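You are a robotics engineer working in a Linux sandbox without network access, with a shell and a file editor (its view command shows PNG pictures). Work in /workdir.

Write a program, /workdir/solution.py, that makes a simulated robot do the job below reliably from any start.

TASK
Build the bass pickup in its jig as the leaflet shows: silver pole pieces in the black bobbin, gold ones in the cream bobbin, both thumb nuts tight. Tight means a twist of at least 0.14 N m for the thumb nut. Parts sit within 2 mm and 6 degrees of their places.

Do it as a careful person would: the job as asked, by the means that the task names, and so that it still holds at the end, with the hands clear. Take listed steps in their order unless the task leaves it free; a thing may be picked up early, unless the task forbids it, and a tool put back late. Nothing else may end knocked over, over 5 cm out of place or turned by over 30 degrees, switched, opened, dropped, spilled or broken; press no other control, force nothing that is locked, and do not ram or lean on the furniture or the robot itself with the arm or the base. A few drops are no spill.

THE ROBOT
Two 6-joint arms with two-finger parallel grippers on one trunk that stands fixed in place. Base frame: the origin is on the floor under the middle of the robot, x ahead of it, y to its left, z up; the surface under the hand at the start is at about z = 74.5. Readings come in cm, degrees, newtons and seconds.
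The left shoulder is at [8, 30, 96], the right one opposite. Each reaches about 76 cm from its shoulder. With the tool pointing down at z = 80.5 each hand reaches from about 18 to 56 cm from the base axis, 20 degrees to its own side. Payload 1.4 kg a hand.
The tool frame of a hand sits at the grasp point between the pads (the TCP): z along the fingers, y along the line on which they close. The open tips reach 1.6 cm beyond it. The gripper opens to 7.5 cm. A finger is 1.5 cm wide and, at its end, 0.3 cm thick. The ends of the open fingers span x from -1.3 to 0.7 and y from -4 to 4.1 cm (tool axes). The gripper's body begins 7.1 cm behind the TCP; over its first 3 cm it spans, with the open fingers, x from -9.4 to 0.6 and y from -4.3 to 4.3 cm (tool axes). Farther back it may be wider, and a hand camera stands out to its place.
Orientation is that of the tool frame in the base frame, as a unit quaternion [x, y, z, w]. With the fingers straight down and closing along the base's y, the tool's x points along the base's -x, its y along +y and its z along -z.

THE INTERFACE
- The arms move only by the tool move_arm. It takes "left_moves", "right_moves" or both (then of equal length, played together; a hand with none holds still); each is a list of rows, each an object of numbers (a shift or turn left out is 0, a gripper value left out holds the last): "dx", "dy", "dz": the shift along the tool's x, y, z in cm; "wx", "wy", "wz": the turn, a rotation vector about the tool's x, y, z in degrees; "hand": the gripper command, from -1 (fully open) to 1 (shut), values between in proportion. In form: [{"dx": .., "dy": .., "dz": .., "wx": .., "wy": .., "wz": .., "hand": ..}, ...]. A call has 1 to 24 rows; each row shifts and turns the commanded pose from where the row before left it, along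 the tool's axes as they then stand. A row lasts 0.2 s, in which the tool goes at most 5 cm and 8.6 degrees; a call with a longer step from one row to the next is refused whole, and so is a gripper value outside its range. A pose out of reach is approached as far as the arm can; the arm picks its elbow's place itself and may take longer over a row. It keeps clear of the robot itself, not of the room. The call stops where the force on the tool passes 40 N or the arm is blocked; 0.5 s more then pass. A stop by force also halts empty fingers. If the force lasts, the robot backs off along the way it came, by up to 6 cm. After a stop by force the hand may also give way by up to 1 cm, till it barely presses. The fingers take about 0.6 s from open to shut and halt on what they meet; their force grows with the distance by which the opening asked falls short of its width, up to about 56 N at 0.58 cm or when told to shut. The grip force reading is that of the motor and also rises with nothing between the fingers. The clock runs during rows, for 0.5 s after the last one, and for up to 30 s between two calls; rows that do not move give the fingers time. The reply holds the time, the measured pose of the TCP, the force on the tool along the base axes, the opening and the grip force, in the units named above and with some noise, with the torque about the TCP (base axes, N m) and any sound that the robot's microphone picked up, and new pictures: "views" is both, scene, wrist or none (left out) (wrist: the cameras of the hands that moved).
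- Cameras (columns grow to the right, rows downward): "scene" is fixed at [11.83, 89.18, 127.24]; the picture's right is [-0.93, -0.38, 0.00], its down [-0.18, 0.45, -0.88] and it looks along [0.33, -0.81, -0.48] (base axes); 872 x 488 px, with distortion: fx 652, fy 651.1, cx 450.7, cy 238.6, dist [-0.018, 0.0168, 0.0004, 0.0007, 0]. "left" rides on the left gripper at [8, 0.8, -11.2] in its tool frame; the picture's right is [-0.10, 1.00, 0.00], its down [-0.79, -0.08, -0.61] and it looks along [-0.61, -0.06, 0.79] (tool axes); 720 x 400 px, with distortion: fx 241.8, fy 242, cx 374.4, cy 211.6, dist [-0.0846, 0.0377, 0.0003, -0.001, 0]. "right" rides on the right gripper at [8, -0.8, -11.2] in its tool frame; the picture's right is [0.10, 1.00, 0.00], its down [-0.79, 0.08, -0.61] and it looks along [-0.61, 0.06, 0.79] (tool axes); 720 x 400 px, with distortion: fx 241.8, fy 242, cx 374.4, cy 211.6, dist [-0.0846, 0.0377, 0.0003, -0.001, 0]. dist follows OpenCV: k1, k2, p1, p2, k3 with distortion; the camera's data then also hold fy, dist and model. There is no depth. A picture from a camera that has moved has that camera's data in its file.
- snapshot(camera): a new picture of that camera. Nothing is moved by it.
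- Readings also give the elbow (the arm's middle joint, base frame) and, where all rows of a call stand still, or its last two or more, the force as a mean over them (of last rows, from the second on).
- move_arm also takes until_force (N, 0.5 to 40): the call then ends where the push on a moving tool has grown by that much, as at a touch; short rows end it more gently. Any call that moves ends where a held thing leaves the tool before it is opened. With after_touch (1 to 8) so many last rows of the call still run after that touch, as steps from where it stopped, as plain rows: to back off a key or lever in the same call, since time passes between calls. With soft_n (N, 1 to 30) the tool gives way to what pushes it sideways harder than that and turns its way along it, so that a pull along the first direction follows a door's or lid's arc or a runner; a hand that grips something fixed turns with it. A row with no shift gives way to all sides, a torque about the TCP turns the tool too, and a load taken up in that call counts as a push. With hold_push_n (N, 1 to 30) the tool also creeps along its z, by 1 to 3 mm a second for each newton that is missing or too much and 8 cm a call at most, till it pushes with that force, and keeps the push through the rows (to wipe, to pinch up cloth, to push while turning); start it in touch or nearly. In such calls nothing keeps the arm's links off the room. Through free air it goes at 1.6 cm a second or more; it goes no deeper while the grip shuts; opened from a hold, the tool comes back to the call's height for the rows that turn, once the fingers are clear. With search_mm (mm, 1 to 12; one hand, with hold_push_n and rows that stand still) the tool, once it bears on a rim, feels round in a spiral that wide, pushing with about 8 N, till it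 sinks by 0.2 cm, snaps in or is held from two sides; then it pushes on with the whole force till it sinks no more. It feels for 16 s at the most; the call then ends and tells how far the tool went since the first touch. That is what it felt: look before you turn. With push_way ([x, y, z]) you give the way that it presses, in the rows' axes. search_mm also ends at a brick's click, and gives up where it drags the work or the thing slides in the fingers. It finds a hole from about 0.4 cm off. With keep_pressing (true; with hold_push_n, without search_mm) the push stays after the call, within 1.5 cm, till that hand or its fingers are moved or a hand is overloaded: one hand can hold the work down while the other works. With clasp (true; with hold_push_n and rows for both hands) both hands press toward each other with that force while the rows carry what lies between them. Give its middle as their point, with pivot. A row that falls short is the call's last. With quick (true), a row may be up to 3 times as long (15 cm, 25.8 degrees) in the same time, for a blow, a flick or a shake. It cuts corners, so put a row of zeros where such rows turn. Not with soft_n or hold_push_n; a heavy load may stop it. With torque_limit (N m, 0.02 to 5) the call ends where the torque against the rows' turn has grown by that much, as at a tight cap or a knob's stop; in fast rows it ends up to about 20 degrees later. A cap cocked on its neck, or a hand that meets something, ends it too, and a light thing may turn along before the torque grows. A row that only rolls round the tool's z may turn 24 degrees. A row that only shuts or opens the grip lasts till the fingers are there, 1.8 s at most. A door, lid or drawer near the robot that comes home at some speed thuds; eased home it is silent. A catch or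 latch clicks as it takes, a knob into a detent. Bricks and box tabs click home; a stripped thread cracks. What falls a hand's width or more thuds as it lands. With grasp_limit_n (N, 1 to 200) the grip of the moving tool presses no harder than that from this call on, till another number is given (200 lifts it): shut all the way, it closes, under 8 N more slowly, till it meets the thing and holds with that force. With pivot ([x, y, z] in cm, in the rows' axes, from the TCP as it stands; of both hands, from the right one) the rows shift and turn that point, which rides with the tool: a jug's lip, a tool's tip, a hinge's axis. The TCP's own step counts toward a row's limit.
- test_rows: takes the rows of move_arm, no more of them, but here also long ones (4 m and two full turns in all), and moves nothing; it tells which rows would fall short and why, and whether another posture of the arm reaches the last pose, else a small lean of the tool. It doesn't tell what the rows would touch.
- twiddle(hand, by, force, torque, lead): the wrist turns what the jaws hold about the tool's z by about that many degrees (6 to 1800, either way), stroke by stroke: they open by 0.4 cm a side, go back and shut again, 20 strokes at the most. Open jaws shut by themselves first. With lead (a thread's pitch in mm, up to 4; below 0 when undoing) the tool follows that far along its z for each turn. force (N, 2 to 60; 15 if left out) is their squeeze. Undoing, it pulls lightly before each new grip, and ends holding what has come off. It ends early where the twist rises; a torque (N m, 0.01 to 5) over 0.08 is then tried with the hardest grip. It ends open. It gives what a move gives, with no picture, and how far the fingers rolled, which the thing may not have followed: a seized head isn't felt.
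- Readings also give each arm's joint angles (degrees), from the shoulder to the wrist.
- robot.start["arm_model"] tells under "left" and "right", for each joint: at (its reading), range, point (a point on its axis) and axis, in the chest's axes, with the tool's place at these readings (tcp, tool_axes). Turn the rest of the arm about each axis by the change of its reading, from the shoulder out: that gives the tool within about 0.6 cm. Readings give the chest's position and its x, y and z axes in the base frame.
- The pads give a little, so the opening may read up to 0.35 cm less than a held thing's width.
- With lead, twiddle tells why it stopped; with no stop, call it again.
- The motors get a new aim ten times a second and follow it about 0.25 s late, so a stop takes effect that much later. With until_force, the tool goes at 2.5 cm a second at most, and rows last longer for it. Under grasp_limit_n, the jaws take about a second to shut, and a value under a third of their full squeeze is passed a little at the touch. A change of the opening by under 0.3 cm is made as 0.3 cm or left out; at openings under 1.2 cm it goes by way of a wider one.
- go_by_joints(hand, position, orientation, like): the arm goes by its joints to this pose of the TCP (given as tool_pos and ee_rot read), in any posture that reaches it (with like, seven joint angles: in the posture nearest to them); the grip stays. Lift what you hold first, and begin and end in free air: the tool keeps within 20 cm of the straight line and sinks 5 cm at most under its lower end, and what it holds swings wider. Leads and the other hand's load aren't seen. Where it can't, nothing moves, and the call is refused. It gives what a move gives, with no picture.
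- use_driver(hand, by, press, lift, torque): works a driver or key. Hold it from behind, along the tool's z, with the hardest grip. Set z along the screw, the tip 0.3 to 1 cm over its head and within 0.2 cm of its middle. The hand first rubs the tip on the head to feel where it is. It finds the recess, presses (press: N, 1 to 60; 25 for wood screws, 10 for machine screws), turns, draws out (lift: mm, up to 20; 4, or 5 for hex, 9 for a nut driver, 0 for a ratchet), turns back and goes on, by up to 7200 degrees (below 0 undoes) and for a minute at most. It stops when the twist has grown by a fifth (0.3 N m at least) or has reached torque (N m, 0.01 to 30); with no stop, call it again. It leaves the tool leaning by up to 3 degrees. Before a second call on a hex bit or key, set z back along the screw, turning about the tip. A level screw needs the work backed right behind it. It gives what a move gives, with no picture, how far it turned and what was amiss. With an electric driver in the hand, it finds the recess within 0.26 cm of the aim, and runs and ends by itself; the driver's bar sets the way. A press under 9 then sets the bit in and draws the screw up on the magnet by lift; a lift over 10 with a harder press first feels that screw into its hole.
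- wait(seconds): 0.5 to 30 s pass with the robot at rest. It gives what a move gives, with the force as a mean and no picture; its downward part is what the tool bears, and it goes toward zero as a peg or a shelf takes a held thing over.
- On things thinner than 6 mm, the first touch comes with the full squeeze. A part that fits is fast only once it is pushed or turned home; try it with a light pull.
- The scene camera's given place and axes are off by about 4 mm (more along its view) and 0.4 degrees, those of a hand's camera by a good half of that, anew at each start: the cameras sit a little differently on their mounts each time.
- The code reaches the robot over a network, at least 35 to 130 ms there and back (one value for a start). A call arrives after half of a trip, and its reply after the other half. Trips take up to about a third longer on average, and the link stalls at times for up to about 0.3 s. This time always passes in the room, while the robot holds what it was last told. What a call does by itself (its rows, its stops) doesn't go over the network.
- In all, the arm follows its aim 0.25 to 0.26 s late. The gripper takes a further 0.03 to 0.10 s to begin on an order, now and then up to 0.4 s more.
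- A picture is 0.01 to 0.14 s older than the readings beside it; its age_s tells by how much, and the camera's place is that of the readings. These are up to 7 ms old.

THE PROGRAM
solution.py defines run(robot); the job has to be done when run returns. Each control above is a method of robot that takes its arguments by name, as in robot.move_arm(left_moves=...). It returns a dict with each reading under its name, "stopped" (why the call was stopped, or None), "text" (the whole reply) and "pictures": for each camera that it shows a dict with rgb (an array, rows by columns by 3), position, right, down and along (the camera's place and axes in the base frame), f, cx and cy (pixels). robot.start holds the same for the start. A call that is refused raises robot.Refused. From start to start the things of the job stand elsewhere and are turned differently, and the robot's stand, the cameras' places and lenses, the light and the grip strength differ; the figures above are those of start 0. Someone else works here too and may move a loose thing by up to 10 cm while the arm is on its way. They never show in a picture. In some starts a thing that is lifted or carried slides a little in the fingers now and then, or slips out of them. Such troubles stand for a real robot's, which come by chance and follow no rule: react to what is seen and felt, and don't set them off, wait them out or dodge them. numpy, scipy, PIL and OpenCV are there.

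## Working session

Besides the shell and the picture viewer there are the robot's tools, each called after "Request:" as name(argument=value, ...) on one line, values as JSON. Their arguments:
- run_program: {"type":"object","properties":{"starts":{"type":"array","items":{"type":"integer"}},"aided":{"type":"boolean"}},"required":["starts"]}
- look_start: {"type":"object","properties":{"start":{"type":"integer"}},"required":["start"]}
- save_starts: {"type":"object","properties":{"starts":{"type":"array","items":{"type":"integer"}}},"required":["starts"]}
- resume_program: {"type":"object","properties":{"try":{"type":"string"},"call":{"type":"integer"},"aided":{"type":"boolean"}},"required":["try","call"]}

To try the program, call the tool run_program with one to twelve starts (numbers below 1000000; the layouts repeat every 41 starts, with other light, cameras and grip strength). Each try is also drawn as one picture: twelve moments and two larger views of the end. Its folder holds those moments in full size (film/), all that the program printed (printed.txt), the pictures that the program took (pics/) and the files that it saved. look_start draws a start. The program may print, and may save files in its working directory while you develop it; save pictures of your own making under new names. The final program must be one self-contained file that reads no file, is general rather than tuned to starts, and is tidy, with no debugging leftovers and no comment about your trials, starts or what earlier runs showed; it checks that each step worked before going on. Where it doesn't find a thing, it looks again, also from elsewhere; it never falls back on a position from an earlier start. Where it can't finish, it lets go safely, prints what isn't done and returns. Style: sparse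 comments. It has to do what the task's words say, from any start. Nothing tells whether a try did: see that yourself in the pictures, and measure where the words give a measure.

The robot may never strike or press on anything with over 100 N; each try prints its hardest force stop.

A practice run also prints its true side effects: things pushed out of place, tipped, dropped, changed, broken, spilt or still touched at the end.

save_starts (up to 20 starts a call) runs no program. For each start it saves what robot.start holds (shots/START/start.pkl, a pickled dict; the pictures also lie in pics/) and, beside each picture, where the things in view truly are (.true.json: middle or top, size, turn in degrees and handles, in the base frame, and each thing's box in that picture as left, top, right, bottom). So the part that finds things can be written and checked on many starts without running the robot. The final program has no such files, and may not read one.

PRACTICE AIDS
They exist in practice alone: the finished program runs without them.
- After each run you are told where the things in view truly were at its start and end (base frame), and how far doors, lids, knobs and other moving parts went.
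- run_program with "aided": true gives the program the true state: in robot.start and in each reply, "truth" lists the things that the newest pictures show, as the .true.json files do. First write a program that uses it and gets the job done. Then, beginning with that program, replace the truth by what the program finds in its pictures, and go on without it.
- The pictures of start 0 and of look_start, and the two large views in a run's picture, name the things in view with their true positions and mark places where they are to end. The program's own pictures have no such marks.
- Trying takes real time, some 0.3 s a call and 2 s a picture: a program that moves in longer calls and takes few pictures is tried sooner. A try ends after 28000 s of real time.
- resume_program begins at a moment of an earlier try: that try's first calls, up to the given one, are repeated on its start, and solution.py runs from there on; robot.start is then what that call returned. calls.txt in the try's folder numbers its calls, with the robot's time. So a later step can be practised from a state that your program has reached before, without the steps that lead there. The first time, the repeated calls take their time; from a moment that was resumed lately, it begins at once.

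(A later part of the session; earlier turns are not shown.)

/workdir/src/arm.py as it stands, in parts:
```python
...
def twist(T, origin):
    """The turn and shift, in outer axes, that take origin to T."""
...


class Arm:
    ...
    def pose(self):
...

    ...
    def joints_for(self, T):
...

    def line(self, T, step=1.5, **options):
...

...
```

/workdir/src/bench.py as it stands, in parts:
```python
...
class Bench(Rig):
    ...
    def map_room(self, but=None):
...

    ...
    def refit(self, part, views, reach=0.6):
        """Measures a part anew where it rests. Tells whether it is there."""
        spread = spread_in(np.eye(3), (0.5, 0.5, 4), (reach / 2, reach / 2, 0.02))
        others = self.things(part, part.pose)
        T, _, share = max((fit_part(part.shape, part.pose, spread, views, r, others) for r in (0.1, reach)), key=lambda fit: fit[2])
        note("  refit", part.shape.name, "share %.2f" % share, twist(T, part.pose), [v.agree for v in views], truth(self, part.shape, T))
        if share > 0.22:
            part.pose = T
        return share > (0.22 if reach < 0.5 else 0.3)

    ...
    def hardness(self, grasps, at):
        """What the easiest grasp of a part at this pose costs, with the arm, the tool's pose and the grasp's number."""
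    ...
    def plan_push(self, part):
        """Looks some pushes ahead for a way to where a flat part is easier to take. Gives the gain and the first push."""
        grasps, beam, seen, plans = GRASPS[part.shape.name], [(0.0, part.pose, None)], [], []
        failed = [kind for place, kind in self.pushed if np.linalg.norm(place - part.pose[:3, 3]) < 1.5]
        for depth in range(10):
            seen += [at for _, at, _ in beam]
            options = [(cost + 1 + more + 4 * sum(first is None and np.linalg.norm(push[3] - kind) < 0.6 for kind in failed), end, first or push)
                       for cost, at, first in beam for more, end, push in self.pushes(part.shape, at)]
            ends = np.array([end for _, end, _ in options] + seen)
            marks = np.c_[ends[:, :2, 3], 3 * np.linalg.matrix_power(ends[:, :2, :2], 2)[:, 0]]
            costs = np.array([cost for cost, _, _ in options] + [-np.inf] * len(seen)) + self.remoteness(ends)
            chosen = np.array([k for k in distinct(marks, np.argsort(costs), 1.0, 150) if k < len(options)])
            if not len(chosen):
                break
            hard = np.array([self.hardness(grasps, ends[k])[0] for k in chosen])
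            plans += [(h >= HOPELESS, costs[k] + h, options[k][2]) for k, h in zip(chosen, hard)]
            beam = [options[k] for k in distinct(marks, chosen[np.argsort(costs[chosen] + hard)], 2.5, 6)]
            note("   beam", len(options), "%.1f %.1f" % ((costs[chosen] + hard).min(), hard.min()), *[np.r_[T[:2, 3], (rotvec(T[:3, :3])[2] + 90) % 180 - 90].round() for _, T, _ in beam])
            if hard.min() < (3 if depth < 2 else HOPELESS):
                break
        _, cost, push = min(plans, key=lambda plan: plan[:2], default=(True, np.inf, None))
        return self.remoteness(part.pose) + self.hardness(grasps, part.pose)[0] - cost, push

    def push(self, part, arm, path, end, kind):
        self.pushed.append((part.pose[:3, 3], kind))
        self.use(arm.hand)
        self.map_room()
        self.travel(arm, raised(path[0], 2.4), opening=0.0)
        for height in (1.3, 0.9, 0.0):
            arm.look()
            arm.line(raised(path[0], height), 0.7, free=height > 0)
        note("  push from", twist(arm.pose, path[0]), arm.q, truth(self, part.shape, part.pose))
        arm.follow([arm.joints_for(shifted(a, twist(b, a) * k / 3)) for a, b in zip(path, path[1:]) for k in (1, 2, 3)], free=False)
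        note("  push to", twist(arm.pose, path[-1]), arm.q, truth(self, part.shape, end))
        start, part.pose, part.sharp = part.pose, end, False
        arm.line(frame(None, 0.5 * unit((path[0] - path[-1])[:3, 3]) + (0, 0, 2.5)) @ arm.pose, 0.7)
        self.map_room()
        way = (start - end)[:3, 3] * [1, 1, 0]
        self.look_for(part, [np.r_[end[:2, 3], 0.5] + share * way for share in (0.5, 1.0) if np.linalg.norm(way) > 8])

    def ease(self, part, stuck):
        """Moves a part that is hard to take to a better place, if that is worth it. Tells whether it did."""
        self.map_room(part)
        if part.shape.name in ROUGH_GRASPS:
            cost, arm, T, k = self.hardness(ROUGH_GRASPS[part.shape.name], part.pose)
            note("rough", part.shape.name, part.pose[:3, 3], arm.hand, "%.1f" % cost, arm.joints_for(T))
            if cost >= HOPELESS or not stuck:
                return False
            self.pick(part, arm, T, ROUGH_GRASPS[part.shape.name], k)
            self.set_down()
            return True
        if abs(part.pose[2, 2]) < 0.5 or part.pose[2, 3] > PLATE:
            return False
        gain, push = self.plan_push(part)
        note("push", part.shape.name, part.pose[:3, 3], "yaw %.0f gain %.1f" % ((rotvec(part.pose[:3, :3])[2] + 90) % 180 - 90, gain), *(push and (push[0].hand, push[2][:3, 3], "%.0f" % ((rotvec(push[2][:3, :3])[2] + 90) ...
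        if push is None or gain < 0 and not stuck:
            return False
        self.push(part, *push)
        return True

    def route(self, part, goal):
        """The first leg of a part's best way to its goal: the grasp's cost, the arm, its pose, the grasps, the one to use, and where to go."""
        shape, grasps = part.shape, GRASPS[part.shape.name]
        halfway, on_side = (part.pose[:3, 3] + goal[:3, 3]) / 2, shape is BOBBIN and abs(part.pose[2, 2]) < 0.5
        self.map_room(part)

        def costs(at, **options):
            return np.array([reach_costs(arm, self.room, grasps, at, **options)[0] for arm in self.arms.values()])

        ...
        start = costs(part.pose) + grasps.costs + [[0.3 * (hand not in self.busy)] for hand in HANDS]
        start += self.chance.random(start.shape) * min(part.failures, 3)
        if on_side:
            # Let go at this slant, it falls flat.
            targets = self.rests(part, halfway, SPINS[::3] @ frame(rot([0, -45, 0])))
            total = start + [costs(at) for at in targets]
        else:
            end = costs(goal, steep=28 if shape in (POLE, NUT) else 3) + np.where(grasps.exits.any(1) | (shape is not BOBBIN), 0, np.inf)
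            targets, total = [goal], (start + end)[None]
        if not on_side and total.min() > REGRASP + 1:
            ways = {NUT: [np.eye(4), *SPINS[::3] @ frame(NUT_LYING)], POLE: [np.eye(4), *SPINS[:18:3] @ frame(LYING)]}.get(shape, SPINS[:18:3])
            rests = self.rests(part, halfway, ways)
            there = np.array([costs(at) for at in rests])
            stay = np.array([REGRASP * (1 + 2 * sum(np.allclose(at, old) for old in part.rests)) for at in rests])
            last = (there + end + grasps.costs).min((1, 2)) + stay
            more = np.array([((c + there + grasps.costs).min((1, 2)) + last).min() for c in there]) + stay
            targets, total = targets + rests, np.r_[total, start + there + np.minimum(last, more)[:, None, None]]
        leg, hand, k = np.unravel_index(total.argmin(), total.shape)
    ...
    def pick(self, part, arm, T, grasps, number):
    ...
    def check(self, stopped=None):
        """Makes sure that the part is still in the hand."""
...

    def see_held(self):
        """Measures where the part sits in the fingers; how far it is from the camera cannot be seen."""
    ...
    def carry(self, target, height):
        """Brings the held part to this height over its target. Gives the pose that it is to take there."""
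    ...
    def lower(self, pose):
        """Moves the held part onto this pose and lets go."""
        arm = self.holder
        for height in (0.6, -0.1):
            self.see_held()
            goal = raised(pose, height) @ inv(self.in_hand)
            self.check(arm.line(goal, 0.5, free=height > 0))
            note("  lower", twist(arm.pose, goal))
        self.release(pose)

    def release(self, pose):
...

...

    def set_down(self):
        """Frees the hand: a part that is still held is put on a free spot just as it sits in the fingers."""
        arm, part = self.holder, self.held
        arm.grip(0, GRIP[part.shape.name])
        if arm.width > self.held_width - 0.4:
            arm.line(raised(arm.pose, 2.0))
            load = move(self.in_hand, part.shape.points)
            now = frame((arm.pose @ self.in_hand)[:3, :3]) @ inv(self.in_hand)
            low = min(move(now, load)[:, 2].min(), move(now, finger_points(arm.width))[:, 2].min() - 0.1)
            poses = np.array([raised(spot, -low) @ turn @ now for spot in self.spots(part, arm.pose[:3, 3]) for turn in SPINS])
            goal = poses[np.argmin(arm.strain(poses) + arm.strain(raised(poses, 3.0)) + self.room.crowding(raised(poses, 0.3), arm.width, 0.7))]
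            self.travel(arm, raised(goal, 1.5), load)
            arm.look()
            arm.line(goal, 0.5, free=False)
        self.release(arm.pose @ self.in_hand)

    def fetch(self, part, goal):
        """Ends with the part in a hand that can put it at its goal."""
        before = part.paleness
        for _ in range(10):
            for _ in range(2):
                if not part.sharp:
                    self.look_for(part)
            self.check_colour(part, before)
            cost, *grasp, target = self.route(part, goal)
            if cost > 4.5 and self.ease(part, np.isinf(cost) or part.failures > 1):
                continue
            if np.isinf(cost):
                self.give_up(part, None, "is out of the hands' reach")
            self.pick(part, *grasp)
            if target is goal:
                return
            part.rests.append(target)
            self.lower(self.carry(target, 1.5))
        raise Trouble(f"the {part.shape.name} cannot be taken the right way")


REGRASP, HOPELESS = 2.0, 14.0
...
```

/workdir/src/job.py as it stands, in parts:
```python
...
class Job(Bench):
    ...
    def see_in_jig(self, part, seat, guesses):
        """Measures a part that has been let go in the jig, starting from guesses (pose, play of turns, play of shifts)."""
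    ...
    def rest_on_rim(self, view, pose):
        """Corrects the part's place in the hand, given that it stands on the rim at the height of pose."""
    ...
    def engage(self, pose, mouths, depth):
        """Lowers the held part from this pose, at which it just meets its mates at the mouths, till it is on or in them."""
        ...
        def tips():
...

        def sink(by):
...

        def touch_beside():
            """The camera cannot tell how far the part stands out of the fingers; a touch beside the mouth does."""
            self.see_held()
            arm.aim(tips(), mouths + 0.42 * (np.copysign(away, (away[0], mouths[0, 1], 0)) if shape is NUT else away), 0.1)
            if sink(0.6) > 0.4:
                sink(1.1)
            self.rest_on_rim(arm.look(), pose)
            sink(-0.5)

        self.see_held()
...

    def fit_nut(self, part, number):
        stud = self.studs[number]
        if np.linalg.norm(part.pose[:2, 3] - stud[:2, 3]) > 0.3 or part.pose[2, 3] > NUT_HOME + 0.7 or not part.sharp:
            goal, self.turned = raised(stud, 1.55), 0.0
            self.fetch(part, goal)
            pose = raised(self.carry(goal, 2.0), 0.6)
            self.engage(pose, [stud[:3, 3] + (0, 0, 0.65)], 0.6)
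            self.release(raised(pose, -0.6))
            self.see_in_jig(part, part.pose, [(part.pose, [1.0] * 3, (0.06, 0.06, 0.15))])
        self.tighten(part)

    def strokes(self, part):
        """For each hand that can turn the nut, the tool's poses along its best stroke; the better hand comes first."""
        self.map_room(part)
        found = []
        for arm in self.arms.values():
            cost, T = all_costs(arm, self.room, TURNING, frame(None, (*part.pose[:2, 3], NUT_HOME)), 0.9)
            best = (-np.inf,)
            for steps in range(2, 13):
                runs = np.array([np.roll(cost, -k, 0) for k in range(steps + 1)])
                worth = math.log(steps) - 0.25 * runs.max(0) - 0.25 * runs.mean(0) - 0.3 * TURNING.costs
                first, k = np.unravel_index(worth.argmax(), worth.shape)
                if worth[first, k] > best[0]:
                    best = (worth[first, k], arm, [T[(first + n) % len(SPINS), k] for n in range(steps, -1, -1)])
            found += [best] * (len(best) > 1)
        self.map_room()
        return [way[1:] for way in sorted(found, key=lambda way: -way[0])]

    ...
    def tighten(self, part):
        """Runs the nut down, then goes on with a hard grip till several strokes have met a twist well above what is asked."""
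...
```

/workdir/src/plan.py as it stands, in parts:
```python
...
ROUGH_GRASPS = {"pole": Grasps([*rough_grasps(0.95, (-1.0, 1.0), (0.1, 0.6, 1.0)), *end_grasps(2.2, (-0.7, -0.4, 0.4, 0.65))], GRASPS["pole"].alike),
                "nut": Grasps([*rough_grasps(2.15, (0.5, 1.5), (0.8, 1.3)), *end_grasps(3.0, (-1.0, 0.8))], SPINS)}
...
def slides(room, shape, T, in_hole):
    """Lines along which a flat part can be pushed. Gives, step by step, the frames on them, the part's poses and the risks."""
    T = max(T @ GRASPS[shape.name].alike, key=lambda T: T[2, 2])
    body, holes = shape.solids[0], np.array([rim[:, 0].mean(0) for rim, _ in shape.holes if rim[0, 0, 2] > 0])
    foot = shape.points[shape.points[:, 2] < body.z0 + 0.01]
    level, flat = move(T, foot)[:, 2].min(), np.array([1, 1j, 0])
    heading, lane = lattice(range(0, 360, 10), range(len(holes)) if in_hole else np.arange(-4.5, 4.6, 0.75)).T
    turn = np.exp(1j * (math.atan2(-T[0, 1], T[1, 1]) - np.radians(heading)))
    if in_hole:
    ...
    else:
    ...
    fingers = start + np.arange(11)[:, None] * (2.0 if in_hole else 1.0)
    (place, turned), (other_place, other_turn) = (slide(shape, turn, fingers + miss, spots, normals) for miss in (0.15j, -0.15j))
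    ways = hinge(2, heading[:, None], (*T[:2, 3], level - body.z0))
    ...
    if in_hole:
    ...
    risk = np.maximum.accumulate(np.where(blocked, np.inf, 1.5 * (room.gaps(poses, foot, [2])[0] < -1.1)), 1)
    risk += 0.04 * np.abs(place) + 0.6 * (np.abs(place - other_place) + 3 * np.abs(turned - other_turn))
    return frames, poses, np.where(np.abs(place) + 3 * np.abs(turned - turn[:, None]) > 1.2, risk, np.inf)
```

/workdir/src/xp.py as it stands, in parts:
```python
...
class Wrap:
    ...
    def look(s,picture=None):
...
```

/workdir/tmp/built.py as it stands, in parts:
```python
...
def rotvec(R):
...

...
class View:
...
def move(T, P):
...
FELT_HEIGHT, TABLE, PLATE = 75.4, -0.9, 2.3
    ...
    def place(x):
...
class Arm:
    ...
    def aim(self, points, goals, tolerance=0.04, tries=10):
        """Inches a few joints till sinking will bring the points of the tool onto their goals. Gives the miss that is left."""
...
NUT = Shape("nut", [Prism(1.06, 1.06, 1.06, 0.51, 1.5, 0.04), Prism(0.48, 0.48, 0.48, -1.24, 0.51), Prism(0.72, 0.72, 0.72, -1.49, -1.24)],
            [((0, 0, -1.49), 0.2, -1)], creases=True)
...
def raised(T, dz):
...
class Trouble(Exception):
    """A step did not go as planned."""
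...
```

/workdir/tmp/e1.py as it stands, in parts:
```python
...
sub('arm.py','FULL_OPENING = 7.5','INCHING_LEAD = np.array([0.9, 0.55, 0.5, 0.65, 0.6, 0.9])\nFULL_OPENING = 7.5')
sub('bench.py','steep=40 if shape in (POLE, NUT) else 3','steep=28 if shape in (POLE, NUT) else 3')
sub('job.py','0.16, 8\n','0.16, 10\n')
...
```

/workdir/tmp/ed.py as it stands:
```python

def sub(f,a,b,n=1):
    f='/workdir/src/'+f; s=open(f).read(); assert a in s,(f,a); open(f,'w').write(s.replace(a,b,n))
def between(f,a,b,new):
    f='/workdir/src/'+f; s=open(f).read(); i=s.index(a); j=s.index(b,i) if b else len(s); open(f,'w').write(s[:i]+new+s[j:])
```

```bash
cd /workdir; for f in runs/062*/log.txt; do grep "<<<" $f | tail -1; done | cut -c1-70; cd tmp; cat > e2.py <<'E'
from ed import *
sub('bench.py','''            targets, total = [goal], (start + end)[None]
''','''            # A nut that is poised on its knurl may tip unseen as it is gripped, so it is better laid down first.
            targets, total = [goal], (start + end)[None] + 6 * (shape is NUT and part.pose[2, 2] < 0.11)
''')
sub('bench.py','(0.22 if reach < 0.5 else 0.3)','(0.22 if reach < 0.5 else 0.27)')
sub('bench.py','''Gives the gain and the first push."""''','''Gives the first push."""''')
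between('bench.py','''        _, cost, push = min(plans''','''    def push(''','''        return min(plans, key=lambda plan: plan[:2])[2] if plans else None

''')
between('bench.py','''    def ease(''','''    def route(''','''    def ease(self, part):
        """Moves a part that cannot be taken well to a better place. Tells whether it could."""
        self.map_room(part)
        if part.shape.name in ROUGH_GRASPS:
            cost, arm, T, k = self.hardness(ROUGH_GRASPS[part.shape.name], part.pose)
            note("rough", part.shape.name, part.pose[:3, 3], arm.hand, "%.1f" % cost, arm.joints_for(T))
            if cost < HOPELESS:
                self.pick(part, arm, T, ROUGH_GRASPS[part.shape.name], k)
                self.set_down()
            return cost < HOPELESS
        push = self.plan_push(part) if abs(part.pose[2, 2]) > 0.5 and part.pose[2, 3] < PLATE else None
        note("push", part.shape.name, part.pose[:3, 3], "yaw %.0f" % ((rotvec(part.pose[:3, :3])[2] + 90) % 180 - 90), *(push and (push[0].hand, push[2][:3, 3], "%.0f" % ((rotvec(push[2][:3, :3])[2] + 90) % 180 - 90), push[1][0][2, :3], push[1][0][:2, 3], (push[1][-1] - push[1][0])[:2, 3], push[3][2]) or ()))
        if push:
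            self.push(part, *push)
        return push is not None

''')
sub('bench.py','if cost > 4.5 and self.ease(part, np.isinf(cost) or part.failures > 1):','if cost > (4.5 if part.failures % 3 == 2 else 9) and self.ease(part):')
sub('plan.py','(0.15j, -0.15j)','(0.25j, -0.25j)')
sub('plan.py','0.6 * (np.abs(place - other_place)','0.45 * (np.abs(place - other_place)')
sub('bench.py','''        if arm.width > self.held_width - 0.4:
            arm.line(raised(arm.pose, 2.0))
''','''        if arm.width > self.held_width - 0.4 and self.lift(2.0):
''')
sub('bench.py','''    def set_down(self):''','''    def lift(self, height):
        """Raises the held part. If it is fast, the hand stays down."""
        arm, start = self.holder, self.holder.pose
        for share in (0.6, 1.0):
            arm.line(raised(start, share * height), 0.7, free=False)
            if twist(arm.pose, start)[5] < 0.25:
                arm.line(start, free=False)
                return False
        return True

    def set_down(self):''')
between('job.py','''        def touch_beside():''','''        self.see_held()
        self.check(arm.line(raised(pose, 0.55)''','''        def comes_off():
            """Draws the part back up. A nut that has met its thread withstands this light pull."""
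            low = rim - move(arm.pose, tips().mean(0))[2]
            if any(sink(-up) < low - 0.15 or shape is not NUT for up in (0.5, 0.8, 1.1)):
                return True
            sink(low)
            return False

        def touch_beside():
            """The camera cannot tell how far the part stands out of the fingers; a touch beside the mouth does."""
            self.see_held()
            arm.aim(tips(), mouths + (0.52 * np.copysign(away, (away[0], mouths[0, 1], 0)) if shape is NUT else 0.42 * away), 0.1)
            if sink(0.6) > 0.4:
                sink(1.1)
            self.rest_on_rim(arm.look(), pose)

''')
sub('job.py','''                touch_beside()
''','''                touch_beside()
                if not comes_off():
                    return
''')
sub('job.py','''            sink(-0.5)
        raise''','''            if not comes_off():
                return
        raise''')
between('job.py','''    def fit_nut(''','''    def strokes(''','''    def on_stud(self, part, goal):
        if np.linalg.norm(part.pose[:2, 3] - goal[:2, 3]) > 0.6:
            return False
        try:
            self.see_in_jig(part, raised(goal, 0.1), [(raised(goal, -z), [1.0] * 3, (0.06, 0.06, 0.15)) for z in (0.0, 0.3)])
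        except Trouble:
            return False
        return True

    def fit_nut(self, part, number):
        stud = self.studs[number]
        goal = raised(stud, 1.55)
        if not self.on_stud(part, goal):
            self.turned = 0.0
            self.fetch(part, goal)
            self.engage(raised(self.carry(goal, 2.0), 0.6), [stud[:3, 3] + (0, 0, 0.65)], 0.6)
            self.release(goal)
            if not self.on_stud(part, goal):
                raise Trouble("the nut has come off its stud")
        self.tighten(part)

''')
E
python e2.py; python ../src/build.py
```

```text
<<< cream bobbin False call 196 t 409 cpu 113 22:11
<<< thumb nut 2 True call 1054 t 1253 cpu 137 22:28
<<< thumb nut 2 True call 763 t 1047 cpu 131 22:23
<<< thumb nut 2 True call 986 t 1227 cpu 115 22:31
<<< thumb nut 2 True call 638 t 836 cpu 87 22:19
<<< thumb nut 2 True call 617 t 842 cpu 95 22:19
<<< thumb nut 2 True call 1125 t 1385 cpu 154 22:34
<<< thumb nut 2 True call 892 t 1103 cpu 103 22:24
<<< thumb nut 2 True call 1064 t 1272 cpu 118 22:28
<<< thumb nut 1 False call 1898 t 2458 cpu 298 23:01
<<< thumb nut 2 True call 687 t 934 cpu 115 22:21
<<< thumb nut 2 True call 909 t 1149 cpu 123 22:26
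unused set()
[] 2115 lines; longest 160
```

```bash
cd /workdir/tmp; cat > e3.py <<'E'
from ed import *
between('bench.py','    def lift(','    def set_down(','')
sub('bench.py',''' and self.lift(2.0):
''',''':
            arm.line(raised(arm.pose, 2.0))
''')
E
python e3.py; python ../src/build.py; cd ..; ./go 'import job; job.ATTEMPTS=6; j=begin(robot); play(j); probe(j) if not j.steps_left() else 0'
```

```text
unused set()
[] 2106 lines; longest 160
```

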